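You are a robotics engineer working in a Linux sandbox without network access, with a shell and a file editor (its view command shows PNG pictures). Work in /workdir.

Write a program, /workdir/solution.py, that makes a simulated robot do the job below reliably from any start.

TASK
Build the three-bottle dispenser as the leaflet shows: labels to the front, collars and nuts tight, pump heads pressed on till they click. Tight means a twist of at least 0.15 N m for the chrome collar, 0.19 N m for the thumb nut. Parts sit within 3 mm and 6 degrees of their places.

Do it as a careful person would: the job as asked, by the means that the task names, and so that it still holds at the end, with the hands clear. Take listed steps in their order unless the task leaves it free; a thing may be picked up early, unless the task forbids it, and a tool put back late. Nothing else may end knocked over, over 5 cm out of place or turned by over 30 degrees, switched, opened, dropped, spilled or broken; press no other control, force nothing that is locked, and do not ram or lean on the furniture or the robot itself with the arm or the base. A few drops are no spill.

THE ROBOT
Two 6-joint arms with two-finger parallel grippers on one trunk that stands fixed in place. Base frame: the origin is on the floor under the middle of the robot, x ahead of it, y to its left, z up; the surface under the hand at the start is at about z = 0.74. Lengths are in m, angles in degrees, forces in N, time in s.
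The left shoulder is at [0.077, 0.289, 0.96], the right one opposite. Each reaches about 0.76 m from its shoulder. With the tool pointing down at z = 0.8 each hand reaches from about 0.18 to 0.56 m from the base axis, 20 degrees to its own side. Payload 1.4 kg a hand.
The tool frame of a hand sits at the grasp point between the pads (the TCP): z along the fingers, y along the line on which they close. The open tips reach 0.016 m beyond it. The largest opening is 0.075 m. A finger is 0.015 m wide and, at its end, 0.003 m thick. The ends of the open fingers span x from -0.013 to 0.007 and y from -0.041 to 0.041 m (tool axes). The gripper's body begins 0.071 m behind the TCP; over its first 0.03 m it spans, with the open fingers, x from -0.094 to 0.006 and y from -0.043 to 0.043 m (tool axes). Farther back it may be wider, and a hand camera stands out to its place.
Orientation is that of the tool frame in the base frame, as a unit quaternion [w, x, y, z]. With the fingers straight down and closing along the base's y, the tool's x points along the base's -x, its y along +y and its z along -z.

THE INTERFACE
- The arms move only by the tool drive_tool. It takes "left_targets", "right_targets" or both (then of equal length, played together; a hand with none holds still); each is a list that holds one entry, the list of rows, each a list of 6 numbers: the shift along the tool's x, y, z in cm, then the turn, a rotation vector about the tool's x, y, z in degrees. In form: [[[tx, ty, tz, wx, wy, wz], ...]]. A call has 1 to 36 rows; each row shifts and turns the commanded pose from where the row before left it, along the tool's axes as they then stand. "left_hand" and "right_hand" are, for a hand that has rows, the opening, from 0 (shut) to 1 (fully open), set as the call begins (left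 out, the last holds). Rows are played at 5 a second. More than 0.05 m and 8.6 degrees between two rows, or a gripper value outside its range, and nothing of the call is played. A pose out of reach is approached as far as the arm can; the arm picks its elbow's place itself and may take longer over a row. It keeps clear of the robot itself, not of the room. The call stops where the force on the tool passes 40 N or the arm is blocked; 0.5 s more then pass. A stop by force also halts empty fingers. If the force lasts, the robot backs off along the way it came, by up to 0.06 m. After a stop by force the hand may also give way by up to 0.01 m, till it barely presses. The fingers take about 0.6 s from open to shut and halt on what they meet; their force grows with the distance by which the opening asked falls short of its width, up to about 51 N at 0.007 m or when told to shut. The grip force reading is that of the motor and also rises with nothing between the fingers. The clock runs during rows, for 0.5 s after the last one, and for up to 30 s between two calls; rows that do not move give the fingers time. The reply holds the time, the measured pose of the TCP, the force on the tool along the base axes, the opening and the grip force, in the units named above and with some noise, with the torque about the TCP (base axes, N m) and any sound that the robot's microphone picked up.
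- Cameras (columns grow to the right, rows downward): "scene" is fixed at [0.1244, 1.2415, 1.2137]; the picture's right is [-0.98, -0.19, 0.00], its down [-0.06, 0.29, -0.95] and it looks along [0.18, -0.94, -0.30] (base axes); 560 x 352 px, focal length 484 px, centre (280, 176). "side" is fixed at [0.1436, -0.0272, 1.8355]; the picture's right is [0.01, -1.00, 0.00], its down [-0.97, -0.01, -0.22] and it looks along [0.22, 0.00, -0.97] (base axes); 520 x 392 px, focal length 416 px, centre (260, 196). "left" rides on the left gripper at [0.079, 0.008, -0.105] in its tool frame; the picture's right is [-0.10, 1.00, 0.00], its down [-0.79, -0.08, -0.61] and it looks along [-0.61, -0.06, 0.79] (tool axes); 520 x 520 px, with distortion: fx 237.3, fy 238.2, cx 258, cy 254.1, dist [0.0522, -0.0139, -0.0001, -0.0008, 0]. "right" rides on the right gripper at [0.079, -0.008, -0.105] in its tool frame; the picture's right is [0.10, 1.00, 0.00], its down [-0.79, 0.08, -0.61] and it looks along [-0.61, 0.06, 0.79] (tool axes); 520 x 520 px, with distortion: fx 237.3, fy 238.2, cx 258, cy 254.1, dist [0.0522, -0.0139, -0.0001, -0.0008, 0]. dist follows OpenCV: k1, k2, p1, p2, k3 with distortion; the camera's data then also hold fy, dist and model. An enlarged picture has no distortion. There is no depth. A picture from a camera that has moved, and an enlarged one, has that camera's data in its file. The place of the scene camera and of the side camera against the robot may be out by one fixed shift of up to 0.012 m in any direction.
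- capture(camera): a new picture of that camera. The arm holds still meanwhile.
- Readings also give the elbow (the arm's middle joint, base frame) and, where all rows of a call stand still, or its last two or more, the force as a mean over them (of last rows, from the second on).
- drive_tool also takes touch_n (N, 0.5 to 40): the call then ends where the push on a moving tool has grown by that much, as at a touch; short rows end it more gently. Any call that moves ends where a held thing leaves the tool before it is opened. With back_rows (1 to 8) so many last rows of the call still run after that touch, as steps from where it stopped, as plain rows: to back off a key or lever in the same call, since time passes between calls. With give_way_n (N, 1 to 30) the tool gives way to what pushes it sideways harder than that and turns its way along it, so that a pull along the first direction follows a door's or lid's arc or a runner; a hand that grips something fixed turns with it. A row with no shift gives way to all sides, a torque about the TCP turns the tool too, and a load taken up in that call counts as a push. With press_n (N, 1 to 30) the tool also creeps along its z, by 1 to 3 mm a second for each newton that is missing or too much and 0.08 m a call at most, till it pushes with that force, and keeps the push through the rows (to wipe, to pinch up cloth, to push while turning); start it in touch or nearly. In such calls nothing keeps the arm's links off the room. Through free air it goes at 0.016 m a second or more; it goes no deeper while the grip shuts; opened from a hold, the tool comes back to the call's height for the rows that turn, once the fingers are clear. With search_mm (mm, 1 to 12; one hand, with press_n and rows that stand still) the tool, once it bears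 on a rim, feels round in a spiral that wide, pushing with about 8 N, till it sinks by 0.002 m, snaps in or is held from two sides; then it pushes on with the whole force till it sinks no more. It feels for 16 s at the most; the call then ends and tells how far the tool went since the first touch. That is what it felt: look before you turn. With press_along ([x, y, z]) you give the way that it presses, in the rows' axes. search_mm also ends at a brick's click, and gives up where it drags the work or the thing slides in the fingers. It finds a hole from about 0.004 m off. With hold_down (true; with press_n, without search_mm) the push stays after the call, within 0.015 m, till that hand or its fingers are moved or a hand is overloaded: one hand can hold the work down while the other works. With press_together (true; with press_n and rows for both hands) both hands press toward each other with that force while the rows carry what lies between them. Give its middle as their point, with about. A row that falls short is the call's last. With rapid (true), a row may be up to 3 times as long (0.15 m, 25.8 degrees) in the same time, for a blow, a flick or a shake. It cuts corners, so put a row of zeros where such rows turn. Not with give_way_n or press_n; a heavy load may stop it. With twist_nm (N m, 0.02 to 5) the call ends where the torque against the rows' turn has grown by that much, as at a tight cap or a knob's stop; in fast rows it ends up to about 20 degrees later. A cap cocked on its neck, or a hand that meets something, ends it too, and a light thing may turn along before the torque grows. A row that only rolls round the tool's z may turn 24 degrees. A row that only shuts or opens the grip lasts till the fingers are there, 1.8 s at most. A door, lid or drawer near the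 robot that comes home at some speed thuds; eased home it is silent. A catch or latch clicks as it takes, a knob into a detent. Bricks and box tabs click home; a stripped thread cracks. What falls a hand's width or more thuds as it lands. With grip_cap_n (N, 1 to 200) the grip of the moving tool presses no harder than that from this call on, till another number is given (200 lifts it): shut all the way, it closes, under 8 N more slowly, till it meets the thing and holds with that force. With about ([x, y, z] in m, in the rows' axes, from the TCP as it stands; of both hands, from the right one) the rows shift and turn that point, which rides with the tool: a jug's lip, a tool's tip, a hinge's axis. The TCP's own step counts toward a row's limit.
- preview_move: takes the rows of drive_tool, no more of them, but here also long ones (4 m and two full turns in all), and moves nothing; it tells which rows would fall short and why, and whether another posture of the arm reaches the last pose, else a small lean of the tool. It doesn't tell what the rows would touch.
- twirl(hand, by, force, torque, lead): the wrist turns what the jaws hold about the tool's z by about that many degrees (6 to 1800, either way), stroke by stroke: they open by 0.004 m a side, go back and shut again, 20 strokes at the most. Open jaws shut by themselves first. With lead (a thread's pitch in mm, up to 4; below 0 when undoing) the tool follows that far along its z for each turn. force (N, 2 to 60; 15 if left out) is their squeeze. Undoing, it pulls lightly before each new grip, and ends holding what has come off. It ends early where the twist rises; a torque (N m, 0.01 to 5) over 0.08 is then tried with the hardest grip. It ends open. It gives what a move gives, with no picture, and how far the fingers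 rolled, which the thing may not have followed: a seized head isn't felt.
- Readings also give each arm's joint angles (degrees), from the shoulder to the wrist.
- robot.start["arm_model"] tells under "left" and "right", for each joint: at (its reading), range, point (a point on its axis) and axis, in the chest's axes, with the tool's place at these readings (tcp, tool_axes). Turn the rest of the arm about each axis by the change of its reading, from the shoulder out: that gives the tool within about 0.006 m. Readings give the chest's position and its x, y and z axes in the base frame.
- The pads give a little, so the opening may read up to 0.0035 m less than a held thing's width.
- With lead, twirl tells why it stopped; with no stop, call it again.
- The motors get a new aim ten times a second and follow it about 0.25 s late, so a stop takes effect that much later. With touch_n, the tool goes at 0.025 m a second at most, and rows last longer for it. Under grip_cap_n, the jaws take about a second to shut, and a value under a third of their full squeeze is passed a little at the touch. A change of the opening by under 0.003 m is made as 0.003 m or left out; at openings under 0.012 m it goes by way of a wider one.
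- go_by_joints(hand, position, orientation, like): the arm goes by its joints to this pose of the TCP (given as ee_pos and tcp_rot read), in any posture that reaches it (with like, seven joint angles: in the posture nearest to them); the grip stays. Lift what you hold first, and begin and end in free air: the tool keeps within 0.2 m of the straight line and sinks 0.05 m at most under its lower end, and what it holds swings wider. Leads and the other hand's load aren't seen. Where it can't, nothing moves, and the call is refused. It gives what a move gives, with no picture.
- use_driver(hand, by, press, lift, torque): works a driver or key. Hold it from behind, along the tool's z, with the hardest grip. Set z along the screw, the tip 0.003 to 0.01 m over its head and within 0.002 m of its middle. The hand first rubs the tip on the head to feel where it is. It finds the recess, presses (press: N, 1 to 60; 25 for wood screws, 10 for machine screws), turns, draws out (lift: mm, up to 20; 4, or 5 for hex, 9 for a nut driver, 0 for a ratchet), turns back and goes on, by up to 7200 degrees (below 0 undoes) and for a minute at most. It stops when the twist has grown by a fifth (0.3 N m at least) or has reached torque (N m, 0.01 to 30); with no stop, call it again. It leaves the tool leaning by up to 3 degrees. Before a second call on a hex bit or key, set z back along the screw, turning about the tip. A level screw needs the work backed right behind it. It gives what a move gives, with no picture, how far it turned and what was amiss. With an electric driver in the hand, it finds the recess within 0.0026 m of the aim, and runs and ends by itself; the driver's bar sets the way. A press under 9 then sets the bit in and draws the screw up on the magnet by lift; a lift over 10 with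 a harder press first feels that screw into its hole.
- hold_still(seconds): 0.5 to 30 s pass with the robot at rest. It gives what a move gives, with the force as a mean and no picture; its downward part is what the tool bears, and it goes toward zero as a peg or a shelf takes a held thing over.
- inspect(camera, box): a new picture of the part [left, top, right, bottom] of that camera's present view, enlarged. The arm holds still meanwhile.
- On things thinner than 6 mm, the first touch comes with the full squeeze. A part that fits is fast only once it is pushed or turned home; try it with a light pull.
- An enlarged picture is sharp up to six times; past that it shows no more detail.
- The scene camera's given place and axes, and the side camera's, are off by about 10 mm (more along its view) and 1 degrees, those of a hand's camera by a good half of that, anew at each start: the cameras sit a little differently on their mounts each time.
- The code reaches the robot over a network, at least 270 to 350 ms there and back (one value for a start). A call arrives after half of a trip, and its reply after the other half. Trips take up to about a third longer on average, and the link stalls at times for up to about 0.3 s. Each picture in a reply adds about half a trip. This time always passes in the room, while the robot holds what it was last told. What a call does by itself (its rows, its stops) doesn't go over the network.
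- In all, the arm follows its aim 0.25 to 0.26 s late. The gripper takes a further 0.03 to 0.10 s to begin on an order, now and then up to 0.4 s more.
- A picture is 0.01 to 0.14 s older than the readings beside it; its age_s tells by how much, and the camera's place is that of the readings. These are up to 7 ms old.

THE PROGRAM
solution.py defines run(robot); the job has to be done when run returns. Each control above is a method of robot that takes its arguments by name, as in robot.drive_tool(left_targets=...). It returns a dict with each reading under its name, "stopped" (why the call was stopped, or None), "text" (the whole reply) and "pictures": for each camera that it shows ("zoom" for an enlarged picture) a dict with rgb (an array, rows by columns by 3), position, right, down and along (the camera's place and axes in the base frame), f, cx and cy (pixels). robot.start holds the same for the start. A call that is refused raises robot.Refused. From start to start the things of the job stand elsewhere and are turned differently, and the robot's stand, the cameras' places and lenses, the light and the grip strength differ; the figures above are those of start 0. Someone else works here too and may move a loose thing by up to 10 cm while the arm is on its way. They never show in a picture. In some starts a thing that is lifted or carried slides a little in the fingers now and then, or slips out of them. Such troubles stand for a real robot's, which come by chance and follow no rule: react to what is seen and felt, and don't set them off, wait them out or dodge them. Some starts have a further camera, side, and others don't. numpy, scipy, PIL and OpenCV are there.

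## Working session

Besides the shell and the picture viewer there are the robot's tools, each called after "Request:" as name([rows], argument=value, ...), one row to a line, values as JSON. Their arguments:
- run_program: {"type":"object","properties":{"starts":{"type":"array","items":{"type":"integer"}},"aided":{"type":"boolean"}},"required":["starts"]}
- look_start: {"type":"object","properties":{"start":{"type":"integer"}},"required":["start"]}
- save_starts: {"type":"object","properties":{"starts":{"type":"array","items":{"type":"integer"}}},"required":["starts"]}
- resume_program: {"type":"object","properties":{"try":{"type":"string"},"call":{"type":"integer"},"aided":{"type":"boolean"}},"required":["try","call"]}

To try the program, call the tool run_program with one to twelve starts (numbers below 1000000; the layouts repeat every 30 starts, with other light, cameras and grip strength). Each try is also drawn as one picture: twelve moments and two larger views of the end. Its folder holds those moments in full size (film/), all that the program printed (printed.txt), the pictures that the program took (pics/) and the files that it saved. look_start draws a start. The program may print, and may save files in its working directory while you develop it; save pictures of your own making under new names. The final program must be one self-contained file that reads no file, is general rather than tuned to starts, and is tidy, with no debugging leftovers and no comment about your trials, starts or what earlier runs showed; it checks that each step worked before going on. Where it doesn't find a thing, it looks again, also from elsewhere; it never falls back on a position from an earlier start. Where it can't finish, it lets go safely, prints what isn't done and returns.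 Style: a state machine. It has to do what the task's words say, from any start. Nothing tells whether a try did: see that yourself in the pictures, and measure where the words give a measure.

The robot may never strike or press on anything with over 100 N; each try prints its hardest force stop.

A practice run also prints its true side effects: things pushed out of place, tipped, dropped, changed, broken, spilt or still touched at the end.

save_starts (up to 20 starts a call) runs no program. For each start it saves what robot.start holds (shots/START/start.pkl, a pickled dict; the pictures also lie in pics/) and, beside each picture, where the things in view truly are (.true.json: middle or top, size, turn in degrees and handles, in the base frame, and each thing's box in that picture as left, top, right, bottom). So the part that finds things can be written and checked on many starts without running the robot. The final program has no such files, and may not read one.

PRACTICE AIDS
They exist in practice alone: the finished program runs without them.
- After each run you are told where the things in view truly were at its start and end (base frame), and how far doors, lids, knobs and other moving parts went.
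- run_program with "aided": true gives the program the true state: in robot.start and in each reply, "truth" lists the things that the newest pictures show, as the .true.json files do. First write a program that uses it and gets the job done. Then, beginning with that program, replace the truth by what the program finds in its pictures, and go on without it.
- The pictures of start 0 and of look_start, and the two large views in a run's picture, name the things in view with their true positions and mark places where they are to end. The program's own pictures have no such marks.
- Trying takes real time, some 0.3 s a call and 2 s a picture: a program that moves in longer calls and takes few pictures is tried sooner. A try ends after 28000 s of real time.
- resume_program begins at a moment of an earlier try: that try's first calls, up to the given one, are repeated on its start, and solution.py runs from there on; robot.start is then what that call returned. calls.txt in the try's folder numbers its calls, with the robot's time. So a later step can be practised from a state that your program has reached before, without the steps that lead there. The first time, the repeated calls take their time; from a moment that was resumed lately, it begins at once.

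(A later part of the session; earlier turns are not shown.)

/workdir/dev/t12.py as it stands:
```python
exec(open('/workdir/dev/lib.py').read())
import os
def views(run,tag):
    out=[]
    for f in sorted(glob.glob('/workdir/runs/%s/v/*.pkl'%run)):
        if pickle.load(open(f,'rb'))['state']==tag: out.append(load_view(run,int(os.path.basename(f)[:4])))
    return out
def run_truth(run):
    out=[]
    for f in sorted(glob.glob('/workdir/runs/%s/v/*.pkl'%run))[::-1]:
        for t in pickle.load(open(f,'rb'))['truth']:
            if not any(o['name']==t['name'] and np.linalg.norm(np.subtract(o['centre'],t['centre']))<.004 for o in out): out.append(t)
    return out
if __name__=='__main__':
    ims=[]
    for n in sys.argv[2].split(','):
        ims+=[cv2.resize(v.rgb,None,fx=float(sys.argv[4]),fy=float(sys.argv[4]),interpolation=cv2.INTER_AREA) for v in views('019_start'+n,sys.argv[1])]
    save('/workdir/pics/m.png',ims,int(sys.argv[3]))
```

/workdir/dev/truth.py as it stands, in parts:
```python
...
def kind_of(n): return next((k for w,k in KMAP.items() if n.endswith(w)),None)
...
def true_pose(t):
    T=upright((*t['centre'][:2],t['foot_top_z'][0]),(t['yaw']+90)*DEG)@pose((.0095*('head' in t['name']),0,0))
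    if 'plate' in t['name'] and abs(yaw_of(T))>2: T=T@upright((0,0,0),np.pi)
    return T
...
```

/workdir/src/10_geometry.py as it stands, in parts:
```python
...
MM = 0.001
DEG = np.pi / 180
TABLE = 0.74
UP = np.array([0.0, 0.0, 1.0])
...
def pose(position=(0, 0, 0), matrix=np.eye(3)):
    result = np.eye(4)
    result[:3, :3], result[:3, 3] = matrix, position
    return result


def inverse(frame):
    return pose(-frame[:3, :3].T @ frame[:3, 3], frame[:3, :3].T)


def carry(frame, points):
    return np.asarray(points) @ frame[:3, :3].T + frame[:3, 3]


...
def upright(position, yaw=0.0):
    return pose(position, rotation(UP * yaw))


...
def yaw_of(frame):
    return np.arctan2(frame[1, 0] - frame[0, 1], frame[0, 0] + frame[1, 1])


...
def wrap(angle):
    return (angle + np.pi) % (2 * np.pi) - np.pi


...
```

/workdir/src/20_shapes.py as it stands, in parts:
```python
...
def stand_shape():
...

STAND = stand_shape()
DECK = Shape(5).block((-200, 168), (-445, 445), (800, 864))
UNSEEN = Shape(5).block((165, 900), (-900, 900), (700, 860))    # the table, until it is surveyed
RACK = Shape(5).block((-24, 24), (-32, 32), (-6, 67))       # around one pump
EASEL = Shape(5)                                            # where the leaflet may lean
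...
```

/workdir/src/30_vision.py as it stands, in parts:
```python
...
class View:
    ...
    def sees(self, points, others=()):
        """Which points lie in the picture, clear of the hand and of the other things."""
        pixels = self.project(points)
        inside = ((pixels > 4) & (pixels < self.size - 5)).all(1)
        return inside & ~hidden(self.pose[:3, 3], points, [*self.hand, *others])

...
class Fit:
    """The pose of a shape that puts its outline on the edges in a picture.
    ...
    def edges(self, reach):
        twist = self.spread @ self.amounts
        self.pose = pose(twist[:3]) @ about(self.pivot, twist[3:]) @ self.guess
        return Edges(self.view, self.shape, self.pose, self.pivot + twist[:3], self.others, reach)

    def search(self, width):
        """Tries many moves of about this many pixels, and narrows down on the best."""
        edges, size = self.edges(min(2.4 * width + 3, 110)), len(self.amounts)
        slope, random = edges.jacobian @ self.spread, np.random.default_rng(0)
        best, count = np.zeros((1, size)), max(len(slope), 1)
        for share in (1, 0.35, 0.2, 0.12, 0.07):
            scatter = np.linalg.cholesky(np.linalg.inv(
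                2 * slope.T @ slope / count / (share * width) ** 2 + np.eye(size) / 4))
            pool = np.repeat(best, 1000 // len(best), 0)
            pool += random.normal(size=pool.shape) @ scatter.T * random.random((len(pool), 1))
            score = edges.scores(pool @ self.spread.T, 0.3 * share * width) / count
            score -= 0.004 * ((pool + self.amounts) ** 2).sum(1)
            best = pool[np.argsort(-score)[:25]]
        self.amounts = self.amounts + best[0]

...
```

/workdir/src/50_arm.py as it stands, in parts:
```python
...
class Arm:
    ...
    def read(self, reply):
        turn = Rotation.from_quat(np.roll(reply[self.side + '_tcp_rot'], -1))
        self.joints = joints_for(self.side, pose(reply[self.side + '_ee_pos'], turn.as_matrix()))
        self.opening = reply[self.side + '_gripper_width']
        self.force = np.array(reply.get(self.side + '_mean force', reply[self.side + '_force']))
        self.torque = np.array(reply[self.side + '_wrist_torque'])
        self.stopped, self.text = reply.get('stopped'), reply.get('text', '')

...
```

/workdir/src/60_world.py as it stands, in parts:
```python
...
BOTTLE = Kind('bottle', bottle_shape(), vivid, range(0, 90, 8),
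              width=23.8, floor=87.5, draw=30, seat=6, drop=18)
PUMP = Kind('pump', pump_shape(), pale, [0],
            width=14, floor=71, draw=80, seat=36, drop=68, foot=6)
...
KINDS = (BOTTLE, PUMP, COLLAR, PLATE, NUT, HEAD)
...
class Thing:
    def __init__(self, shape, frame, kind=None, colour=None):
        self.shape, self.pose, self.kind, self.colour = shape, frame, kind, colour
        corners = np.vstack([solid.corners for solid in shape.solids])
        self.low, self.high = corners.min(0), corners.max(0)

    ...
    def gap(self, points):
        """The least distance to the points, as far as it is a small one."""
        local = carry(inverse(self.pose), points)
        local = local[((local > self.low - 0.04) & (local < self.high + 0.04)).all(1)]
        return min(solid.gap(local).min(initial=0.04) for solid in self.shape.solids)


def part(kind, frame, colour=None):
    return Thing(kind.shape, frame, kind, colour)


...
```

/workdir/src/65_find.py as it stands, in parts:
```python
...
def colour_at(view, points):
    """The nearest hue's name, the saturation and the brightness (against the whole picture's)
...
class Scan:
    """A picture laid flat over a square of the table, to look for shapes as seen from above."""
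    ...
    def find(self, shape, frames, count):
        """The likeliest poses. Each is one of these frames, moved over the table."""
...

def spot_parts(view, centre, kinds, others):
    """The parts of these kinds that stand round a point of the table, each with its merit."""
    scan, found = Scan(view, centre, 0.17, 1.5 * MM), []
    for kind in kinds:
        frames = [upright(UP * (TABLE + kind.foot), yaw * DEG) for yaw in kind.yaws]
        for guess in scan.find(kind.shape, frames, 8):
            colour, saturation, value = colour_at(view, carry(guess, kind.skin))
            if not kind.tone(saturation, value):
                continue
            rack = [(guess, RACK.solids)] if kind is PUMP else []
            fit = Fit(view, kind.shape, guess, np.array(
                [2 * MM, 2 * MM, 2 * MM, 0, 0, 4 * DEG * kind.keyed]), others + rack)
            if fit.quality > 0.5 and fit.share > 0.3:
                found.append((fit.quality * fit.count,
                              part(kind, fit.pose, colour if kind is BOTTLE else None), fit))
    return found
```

```bash
cd /workdir && python3 - <<'E'
p='/workdir/src/30_vision.py';s=open(p).read()
s=s.replace("""        slope, random = edges.jacobian @ self.spread, np.random.default_rng(0)
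        best, count = np.zeros((1, size)), max(len(slope), 1)
""","""        slope, random = edges.jacobian @ self.spread, np.random.default_rng(0)
        best, count = np.zeros((1, size)), len(slope)
        if not count:
            return
""");open(p,'w').write(s)
E
python3 dev/t17.py
```

```text
2 16 21s missed [] worst best 0.53
5 17 20s missed [] worst best 0.58
6 16 21s missed [] worst best 0.67
7 17 21s missed [] worst best 0.69
8 16 21s missed [] worst best 0.62
9 16 22s missed [] worst best 0.59
10 16 21s missed [] worst best 0.76
11 17 21s missed [] worst best 0.77
collar 56 min [ 0.58  0.54 40.    0.08  0.13  0.61  0.  ] 10% [0.67 0.89] max [ 0.89  1.   99.    0.4   0.97  5.13  0.  ]
nut 25 min [ 0.73  0.79 53.    0.68  0.64  0.24  0.  ] 10% [0.78 1.  ] max [ 0.93  1.   75.    0.8   1.02  3.51  0.  ]
head 39 min [ 0.76  0.41 53.    0.02  0.19  0.19  0.01] 10% [0.83 0.89] max [  0.96   1.   138.     0.22   0.37   7.28  49.  ]
pump 46 min [ 0.82  0.32 60.    0.02  0.68  0.38  0.  ] 10% [0.84 0.56] max [  0.97   0.58 109.     0.23   1.18   4.67   0.  ]
bottle 38 min [  0.51   0.71 119.     0.49   0.49   0.1    0.02] 10% [0.59 0.93] max [  0.92   1.   254.     0.86   1.06   5.29   4.55]
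plate 16 min [  0.74   0.76 164.     0.09   0.66   0.84   0.  ] 10% [0.78 0.77] max [  0.95   0.95 221.     0.27   0.73   4.69   0.57]
230
5 65 plate [  0.84   0.59 134.     0.44   0.52] [110. 364.] 64
9 69 plate [  0.83   0.54 122.     0.48   0.47] [109. 240.] 60
9 65 plate [  0.82   0.6  133.     0.47   0.58] [109. 363.] 63
10 65 plate [  0.81   0.57 126.     0.39   0.51] [111. 360.] 62
2 69 plate [  0.79   0.56 119.     0.47   0.48] [109. 364.] 64
6 65 plate [  0.79   0.53 113.     0.47   0.41] [111. 362.] 62
6 69 plate [  0.79   0.61 129.     0.3    0.65] [112. 238.] 62
8 65 plate [  0.78   0.59 125.     0.38   0.52] [111. 363.] 63
11 69 plate [  0.78   0.68 143.     0.15   0.66] [109. 241.] 59
10 69 plate [  0.76   0.73 151.     0.12   0.69] [116. 239.] 59
11 65 plate [  0.76   0.58 118.     0.41   0.54] [110. 363.] 63
8 50 head [ 0.72  0.55 63.    0.07  0.27] [  29. -270.] 54
8 69 plate [  0.71   0.67 130.     0.11   0.65] [111. 240.] 60
2 69 pump [ 0.71  0.34 49.    0.35  0.45] [188. 186.] 441
5 69 plate [  0.7    0.61 114.     0.31   0.63] [113. 239.] 61
2 73 plate [  0.69   0.76 140.     0.23   0.65] [108. 242.] 58
7 56 head [ 0.67  0.37 37.    0.08  0.29] [  26. -127.] 157
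10 56 head [  0.67   1.   105.     0.18   0.46] [248. -76.] 314
11 56 head [  0.66   1.   106.     0.3    0.32] [ 246. -220.] 277
5 54 head [ 0.65  0.38 34.    0.12  0.21] [  25. -126.] 102
7 69 plate [  0.65   0.75 132.     0.18   0.66] [119. 235.] 61
6 67 plate [ 0.65  0.35 62.    0.16  0.47] [-222.  464.] 370
11 56 head [  0.65   1.   104.     0.2    0.44] [ 243. -171.] 292
7 54 head [ 0.64  0.33 29.    0.12  0.25] [  25. -124.] 155
9 63 collar [ 0.64  1.   72.    0.22  0.79] [-17. 203.] 406
7 65 plate [  0.64   0.59 102.     0.43   0.57] [114. 359.] 63
6 54 head [ 0.64  0.34 30.    0.21  0.27] [  26. -124.] 90
10 65 pump [ 0.64  0.57 74.    0.28  0.53] [219. 147.] 409
6 56 head [ 0.64  0.4  35.    0.18  0.28] [  27. -126.] 89
10 52 collar [ 0.63  1.   70.    0.21  1.04] [ 198. -344.] 134
10 56 head [ 0.63  0.36 34.    0.09  0.28] [  27. -127.] 105
2 58 head [ 0.63  0.31 27.    0.11  0.24] [  23. -123.] 138
10 50 pump [ 0.63  0.57 72.    0.38  0.77] [   4. -376.] 129
11 65 plate [  0.63   1.   169.     0.14   0.74] [109. 239.] 61
5 61 head [ 0.62  1.   97.    0.18  0.35] [250.  46.] 383
11 56 collar [ 0.62  1.   69.    0.19  0.84] [ 195. -316.] 120
6 63 pump [ 0.62  0.3  37.    0.31  0.58] [ 11. 280.] 546
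7 63 collar [ 0.62  1.   69.    0.51  0.44] [ 48. 246.] 466
7 67 bottle [  0.62   0.74 117.     0.46   0.96] [-175.  383.] 26
6 67 bottle [  0.61   1.   170.     0.58   0.63] [ 13. 310.] 11
```

```bash
cd /workdir && python3 - <<'E'
p='/workdir/src/65_find.py';s=open(p).read()
a=s.index('def spot_parts');
s=s[:a]+'''def faces(bottle):
    """A bottle's pose with each of its four sides in turn taken for the label."""
    return [bottle @ upright((0, 0, 0), quarter * 90 * DEG) for quarter in range(4)]


def facing(bottle, eye):
    """How squarely the label is turned toward the eye."""
    sight = carry(inverse(bottle), eye) - LABEL.mean(0)
    return -sight[0] / np.linalg.norm(sight)


def label_shows(view, bottle, colour, others):
    """1 if the label is where this pose has it, -1 if that side is bare, 0 if it isn't seen."""
    points = carry(bottle, LABEL)
    points = points[view.sees(points, others)]
    if facing(bottle, view.pose[:3, 3]) < 0.3 or len(points) < 0.4 * len(LABEL):
        return 0
    hue, saturation, _ = colour_at(view, points)
    return -1 if hue == colour and saturation > 0.4 else int(saturation < 0.33)


def spot_parts(view, centre, kinds, others):
    """The parts of these kinds that stand round a point of the table."""
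    scan, found = Scan(view, centre, 0.17, 1.5 * MM), []
    for kind in kinds:
        frames = [upright(UP * (TABLE + kind.foot), yaw * DEG) for yaw in kind.yaws]
        for guess in scan.find(kind.shape, frames, 8):
            colour, saturation, value = colour_at(view, carry(guess, kind.skin))
            if not kind.tone(saturation, value):
                continue
            if kind is BOTTLE:
                guess = min(faces(guess), key=lambda face: facing(face, view.pose[:3, 3]))
            rack = [(guess, RACK.solids)] if kind is PUMP else []
            fit = Fit(view, kind.shape, guess, np.array(
                [2 * MM, 2 * MM, 2 * MM, 0, 0, 4 * DEG * kind.keyed]), others + rack)
            if fit.quality > 0.64 and fit.share > (0.45 if rack else 0.75):
                found.append(part(kind, fit.pose, colour if kind is BOTTLE else None))
                found[-1].merit = fit.quality ** 2 * fit.count * fit.share
    return found


def apart(things):
    """Of things that would be in one another's place, only the one that was seen best."""
    kept = []
    for thing in sorted(things, key=lambda thing: -thing.merit):
        points = carry(thing.pose, thing.kind.points)
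        if all(other.gap(points) > 0 for other in kept):
            kept.append(thing)
    return kept
'''
open(p,'w').write(s)
p='/workdir/src/20_shapes.py';s=open(p).read()
s=s.replace("STAND = stand_shape()\n","STAND = stand_shape()\nLABEL = np.mgrid[-22:-21, -13:14:3, 31:69:4].reshape(3, -1).T * MM\n");open(p,'w').write(s)
p='/workdir/src/60_world.py';s=open(p).read()
s=s.replace("""        self.shape, self.pose, self.kind, self.colour = shape, frame, kind, colour
""","""        self.shape, self.pose, self.kind, self.colour = shape, frame, kind, colour
        self.merit = 0.0        # how well it was seen
""");open(p,'w').write(s)
E
cat > dev/t17.py <<'E'
exec(open('/workdir/dev/t12.py').read().split("if __name__")[0])
import time,collections
V=collections.Counter()
for n in (2,5,6,7,8,9,10,11):
    L=[t for t in run_truth('019_start%d'%n)];S=true_pose([t for t in L if 'stand' in t['name']][0]);t0=time.time()
    tg=[carry(S,(x,y,0)) for y in (-.4,-.2,0,.2,.4) for x in (-.11,.08)];found=[];vs=views('019_start%d'%n,'tile')
    fur=[Thing(STAND,S),Thing(EASEL,S),Thing(DECK,np.eye(4))];B=[(t.pose,t.shape.solids) for t in fur if t.shape is not EASEL]
    for v,c in zip(vs,tg):
        for th in spot_parts(v,c,KINDS,B):
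            th.n=v.n
            if all(f.gap(carry(th.pose,th.kind.points))>0 for f in fur): found.append(th)
    out=[];fp=[]
    for th in apart(found):
        d,i=min((np.linalg.norm(true_pose(t)[:2,3]-th.pose[:2,3]),i) for i,t in enumerate(L) if kind_of(t['name']) is th.kind)
        m=4 if th.kind is BOTTLE else 1;dy=wrap((yaw_of(th.pose)-yaw_of(true_pose(L[i])))*m)/m/DEG*th.kind.keyed
        if d<.008:
            out.append((th.kind.name[0:2],round(th.merit),round(d/MM),abs(round(dy))))
            if th.kind is BOTTLE:
                for v in vs:
                    for F in faces(th.pose):
                        r=label_shows(v,F,th.colour,B+[(o.pose,o.shape.solids) for o in apart(found) if o is not th]);is_=abs(wrap(yaw_of(F)-yaw_of(true_pose(L[i]))))<.5
                        V[(bool(is_),r)]+=1
                        if r and (r>0)!=is_: print('  WRONG',n,v.n,th.colour,is_,colour_at(v,carry(F,LABEL)),facing(F,v.pose[:3,3]))
        else: fp.append((th.kind.name,th.n,round(th.merit),(carry(inverse(S),th.pose[:3,3])[:2]/MM).round()))
    print(n,len(out),'%.0fs'%(time.time()-t0),' '.join('%s%d/%d/%d'%o for o in out),'\n   FP',fp)
print(V)
E
python3 dev/t17.py
```

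```text
2 16 23s pl135/4/0 he125/0/1 bo117/4/0 he111/3/0 pl101/2/0 he87/3/0 bo85/1/0 co79/5/0 bo74/4/1 co67/4/0 nu59/3/0 co58/5/0 pu55/2/0 nu55/3/0 pu50/4/0 pu48/4/0 
   FP []
  WRONG 5 63 blue False ('blue', np.float32(0.32456142), np.float64(0.6263736263736264)) 0.3507316776250251
5 16 22s pl144/2/0 he107/2/0 bo103/1/0 he100/2/0 pl98/3/0 bo93/1/0 he92/2/1 bo89/2/0 co59/2/0 co55/2/0 nu55/2/0 nu53/1/0 pu52/2/0 pu48/3/0 pu45/3/0 co42/3/0 
   FP []
6 16 23s bo164/1/1 he113/2/0 pl111/2/0 pl108/1/0 he97/0/0 he89/2/0 bo88/3/0 bo85/2/1 nu58/2/0 co56/2/0 pu49/0/0 pu43/1/0 pu42/1/0 co34/2/0 nu34/0/0 co33/2/0 
   FP []
7 16 22s bo127/5/1 he112/2/0 bo110/3/1 pl107/5/0 he94/1/1 he90/1/0 pl74/3/1 bo73/3/2 nu50/2/0 nu49/4/0 pu48/3/0 pu43/2/0 co43/2/0 pu42/2/0 co37/3/0 co36/2/0 
   FP []
8 16 20s pl150/2/0 pl120/1/0 he112/1/0 he109/1/0 bo107/3/0 he86/1/1 bo83/2/0 bo73/0/0 co65/1/0 co62/3/0 nu59/2/0 pu53/1/0 pu48/1/0 pu48/1/0 nu46/1/0 co42/3/0 
   FP []
9 16 20s bo156/2/1 pl142/1/0 pl137/2/0 he104/3/0 he102/4/0 he101/2/0 bo96/1/0 bo93/0/0 co60/2/0 co52/3/0 pu52/2/0 pu52/2/0 nu50/3/0 nu49/2/0 co46/3/0 pu42/4/0 
   FP []
10 15 20s pl153/3/0 bo148/1/1 bo100/2/0 he98/3/0 he90/2/0 bo90/3/0 he85/0/0 nu64/1/0 co63/4/0 co57/3/0 pu53/2/0 co53/2/0 nu52/1/0 pu50/3/0 pu45/3/0 
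   FP []
11 16 22s pl168/3/0 bo161/0/0 pl117/1/0 he105/1/1 he98/2/0 bo96/1/0 he85/1/1 bo75/2/0 co74/2/0 co73/3/0 nu58/1/0 nu56/2/0 co50/3/0 pu46/2/0 pu44/2/0 pu43/3/0 
   FP []
Counter({(False, 0): 698, (True, 0): 230, (False, -1): 21, (True, 1): 10, (False, 1): 1})
```

```bash
cd /workdir && grep -h "STEP\|CLICK\|LEFT\|sweep" runs/018_start0/dev.log runs/018_start3/dev.log | cut -c1-150 | head -70; grep -h "heard" runs/018_start*/dev.log | cut -c1-200 | head
```

```text
  LEFT 0.1 sank 20.4 [[0.369, -0.012], 0.746, -90.0, 1]
  LEFT 5.1 sank 67.4 [[0.368, -0.012], 0.782, -105.0, 0]
  LEFT -0.6 sank 5.9 [[0.369, -0.011], 0.776, -105.0, 0]
  LEFT 3.7 sank 38.7 [[0.37, -0.012], 0.844, -30.0, 0]
  LEFT 0.2 sank 3.4 [[0.369, -0.012], 0.841, -30.0, 0]
  sweep [125.9  29.9 -66.1]
  STEP 3 lag 3.2 T 0.04   
  STEP 6 lag 4.5 T 0.28 [0.835, -40.0] [-92.0, 0] -90.0
  STEP 9 lag 5.1 T 0.38   
  STEP 12 lag 5.4 T 0.49 [0.835, -45.0] [-92.0, 0] -90.0
  STEP 15 lag 6.1 T 0.53   
  STEP 18 lag 6.4 T 0.59 [0.835, -50.0] [-92.0, 0] -90.0
  STEP 21 lag 7.2 T 0.72   
  STEP 24 lag 7.0 T 0.73 [0.835, -53.0] [-92.0, 0] -90.0
  STEP 27 lag 7.0 T 0.65   
  STEP 30 lag 6.5 T 0.61 [0.835, -55.0] [-92.0, 0] -90.0
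  STEP 33 lag 6.4 T 0.52   
  STEP 36 lag 5.3 T 0.40 [0.835, -56.0] [-92.0, 0] -90.0
  STEP 39 lag 4.8 T 0.30   
  STEP 42 lag 5.6 T 0.47 [0.835, -56.0] [-92.0, 0] -90.0
  STEP 45 lag 6.9 T 0.63   
  STEP 48 lag 7.8 T 0.90 [0.835, -57.0] [-92.0, 0] -90.0
  LEFT 3.4 sank 43.6 [[0.369, 0.051], 0.834, -90.0, 1]
  LEFT 1.2 sank 2.2 [[0.369, 0.051], 0.832, -90.0, 1]
  LEFT 0.5 sank 11.0 [[0.37, -0.066], 0.843, -125.0, 0]
  sweep [139.1  75.1 -20.9]
  STEP 3 lag 6.6 T 0.31   
  STEP 6 lag 6.2 T 0.37 [0.836, -137.0] [-92.0, 0] -90.0
  STEP 9 lag 5.9 T 0.28   
  STEP 12 lag 5.8 T 0.22 [0.836, -137.0] [-92.0, 0] -90.0
  STEP 15 lag 5.5 T 0.16   
  STEP 18 lag 4.9 T 0.06 [0.836, -138.0] [-92.0, 0] -90.0
  STEP 21 lag 4.2 T -0.06   
  STEP 24 lag 5.2 T 0.06 [0.836, -137.0] [-92.0, 0] -90.0
  STEP 27 lag 6.0 T 0.27   
  STEP 30 lag 6.9 T 0.47 [0.836, -139.0] [-92.0, 0] -90.0
  STEP 33 lag 7.7 T 0.51   
  STEP 36 lag 7.7 T 0.60 [0.836, -143.0] [-92.0, 0] -90.0
  STEP 39 lag 8.2 T 0.67   
  STEP 42 lag 8.2 T 0.71 [0.836, -147.0] [-92.0, 0] -90.0
  STEP 45 lag 8.7 T 0.74   
  STEP 48 lag 8.4 T 0.78 [0.836, -150.0] [-92.0, 0] -90.0
  STEP 51 lag 8.7 T 0.71   
  STEP 54 lag 8.2 T 0.64 [0.836, -151.0] [-92.0, 0] -90.0
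  STEP 57 lag 8.1 T 0.64   
  STEP 60 lag 7.6 T 0.55 [0.836, -152.0] [-92.0, 0] -90.0
  STEP 63 lag 7.4 T 0.54   
  STEP 66 lag 4.6 T -0.03 [0.836, -153.0] [-92.0, 0] -90.0
  LEFT -0.6 sank 5.2 [[0.361, -0.012], 0.871, -90.0, 1]
  CLICK 8 [[0.361, -0.012], 0.869, -90.0, 1] [[0.371, -0.012], 0.776, -107.0, 0]
  CLICK 12 [[0.361, -0.012], 0.868, -90.0, 1] [[0.371, -0.012], 0.776, -107.0, 0]
  CLICK 16 [[0.361, -0.012], 0.865, -90.0, 1] [[0.371, -0.012], 0.776, -107.0, 0]
  CLICK 21 [[0.361, -0.011], 0.863, -90.0, 1] [[0.371, -0.012], 0.775, -107.0, 0]
  CLICK 27 [[0.362, -0.011], 0.863, -90.0, 1] [[0.371, -0.011], 0.775, -107.0, 0]
  LEFT -0.6 sank 21.8 [[0.42, -0.061], 0.746, -90.0, 0]
  LEFT 7.0 sank 64.2 [[0.42, -0.06], 0.784, -135.0, 0]
  LEFT -0.2 sank 7.6 [[0.421, -0.06], 0.776, -135.0, 0]
  LEFT 4.4 sank 30.2 [[0.421, -0.061], 0.846, -60.0, 0]
  LEFT 0.0 sank 4.4 [[0.421, -0.061], 0.841, -60.0, 0]
  sweep [125.9  29.9 -66.1]
  STEP 3 lag 4.2 T 0.05   
  STEP 6 lag 5.2 T 0.28 [0.835, -74.0] [-92.0, 1] -90.0
  STEP 9 lag 6.4 T 0.49   
  STEP 12 lag 6.7 T 0.57 [0.835, -78.0] [-92.0, 1] -90.0
  STEP 15 lag 7.4 T 0.63   
  STEP 18 lag 7.7 T 0.67 [0.835, -83.0] [-92.0, 1] -90.0
  STEP 21 lag 8.4 T 0.77   
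  STEP 24 lag 8.5 T 0.84 [0.835, -88.0] [-92.0, 1] -90.0
  STEP 27 lag 9.1 T 0.95   
  STEP 30 lag 8.9 T 0.87 [0.835, -92.0] [-92.0, 1] -90.0
 #295 740s r n10 [0. 0. 0.] press=21 F [-1.9 -1.8 20.3] T [0.01, 0.0, 0.02] w24.8 f51  {'heard': 'snap'} 
 #311 796s r n10 [0. 0. 0.] press=21 F [ 0.1 -0.2 19.1] T [0.03, 0.04, 0.01] w24.8 f52  {'heard': 'snap'} 
 #329 803s r n10 [0. 0. 0.] press=21 F [-3.1 -2.5 19.3] T [-0.03, 0.02, -0.03] w24.6 f59  {'heard': 'snap'} 
```

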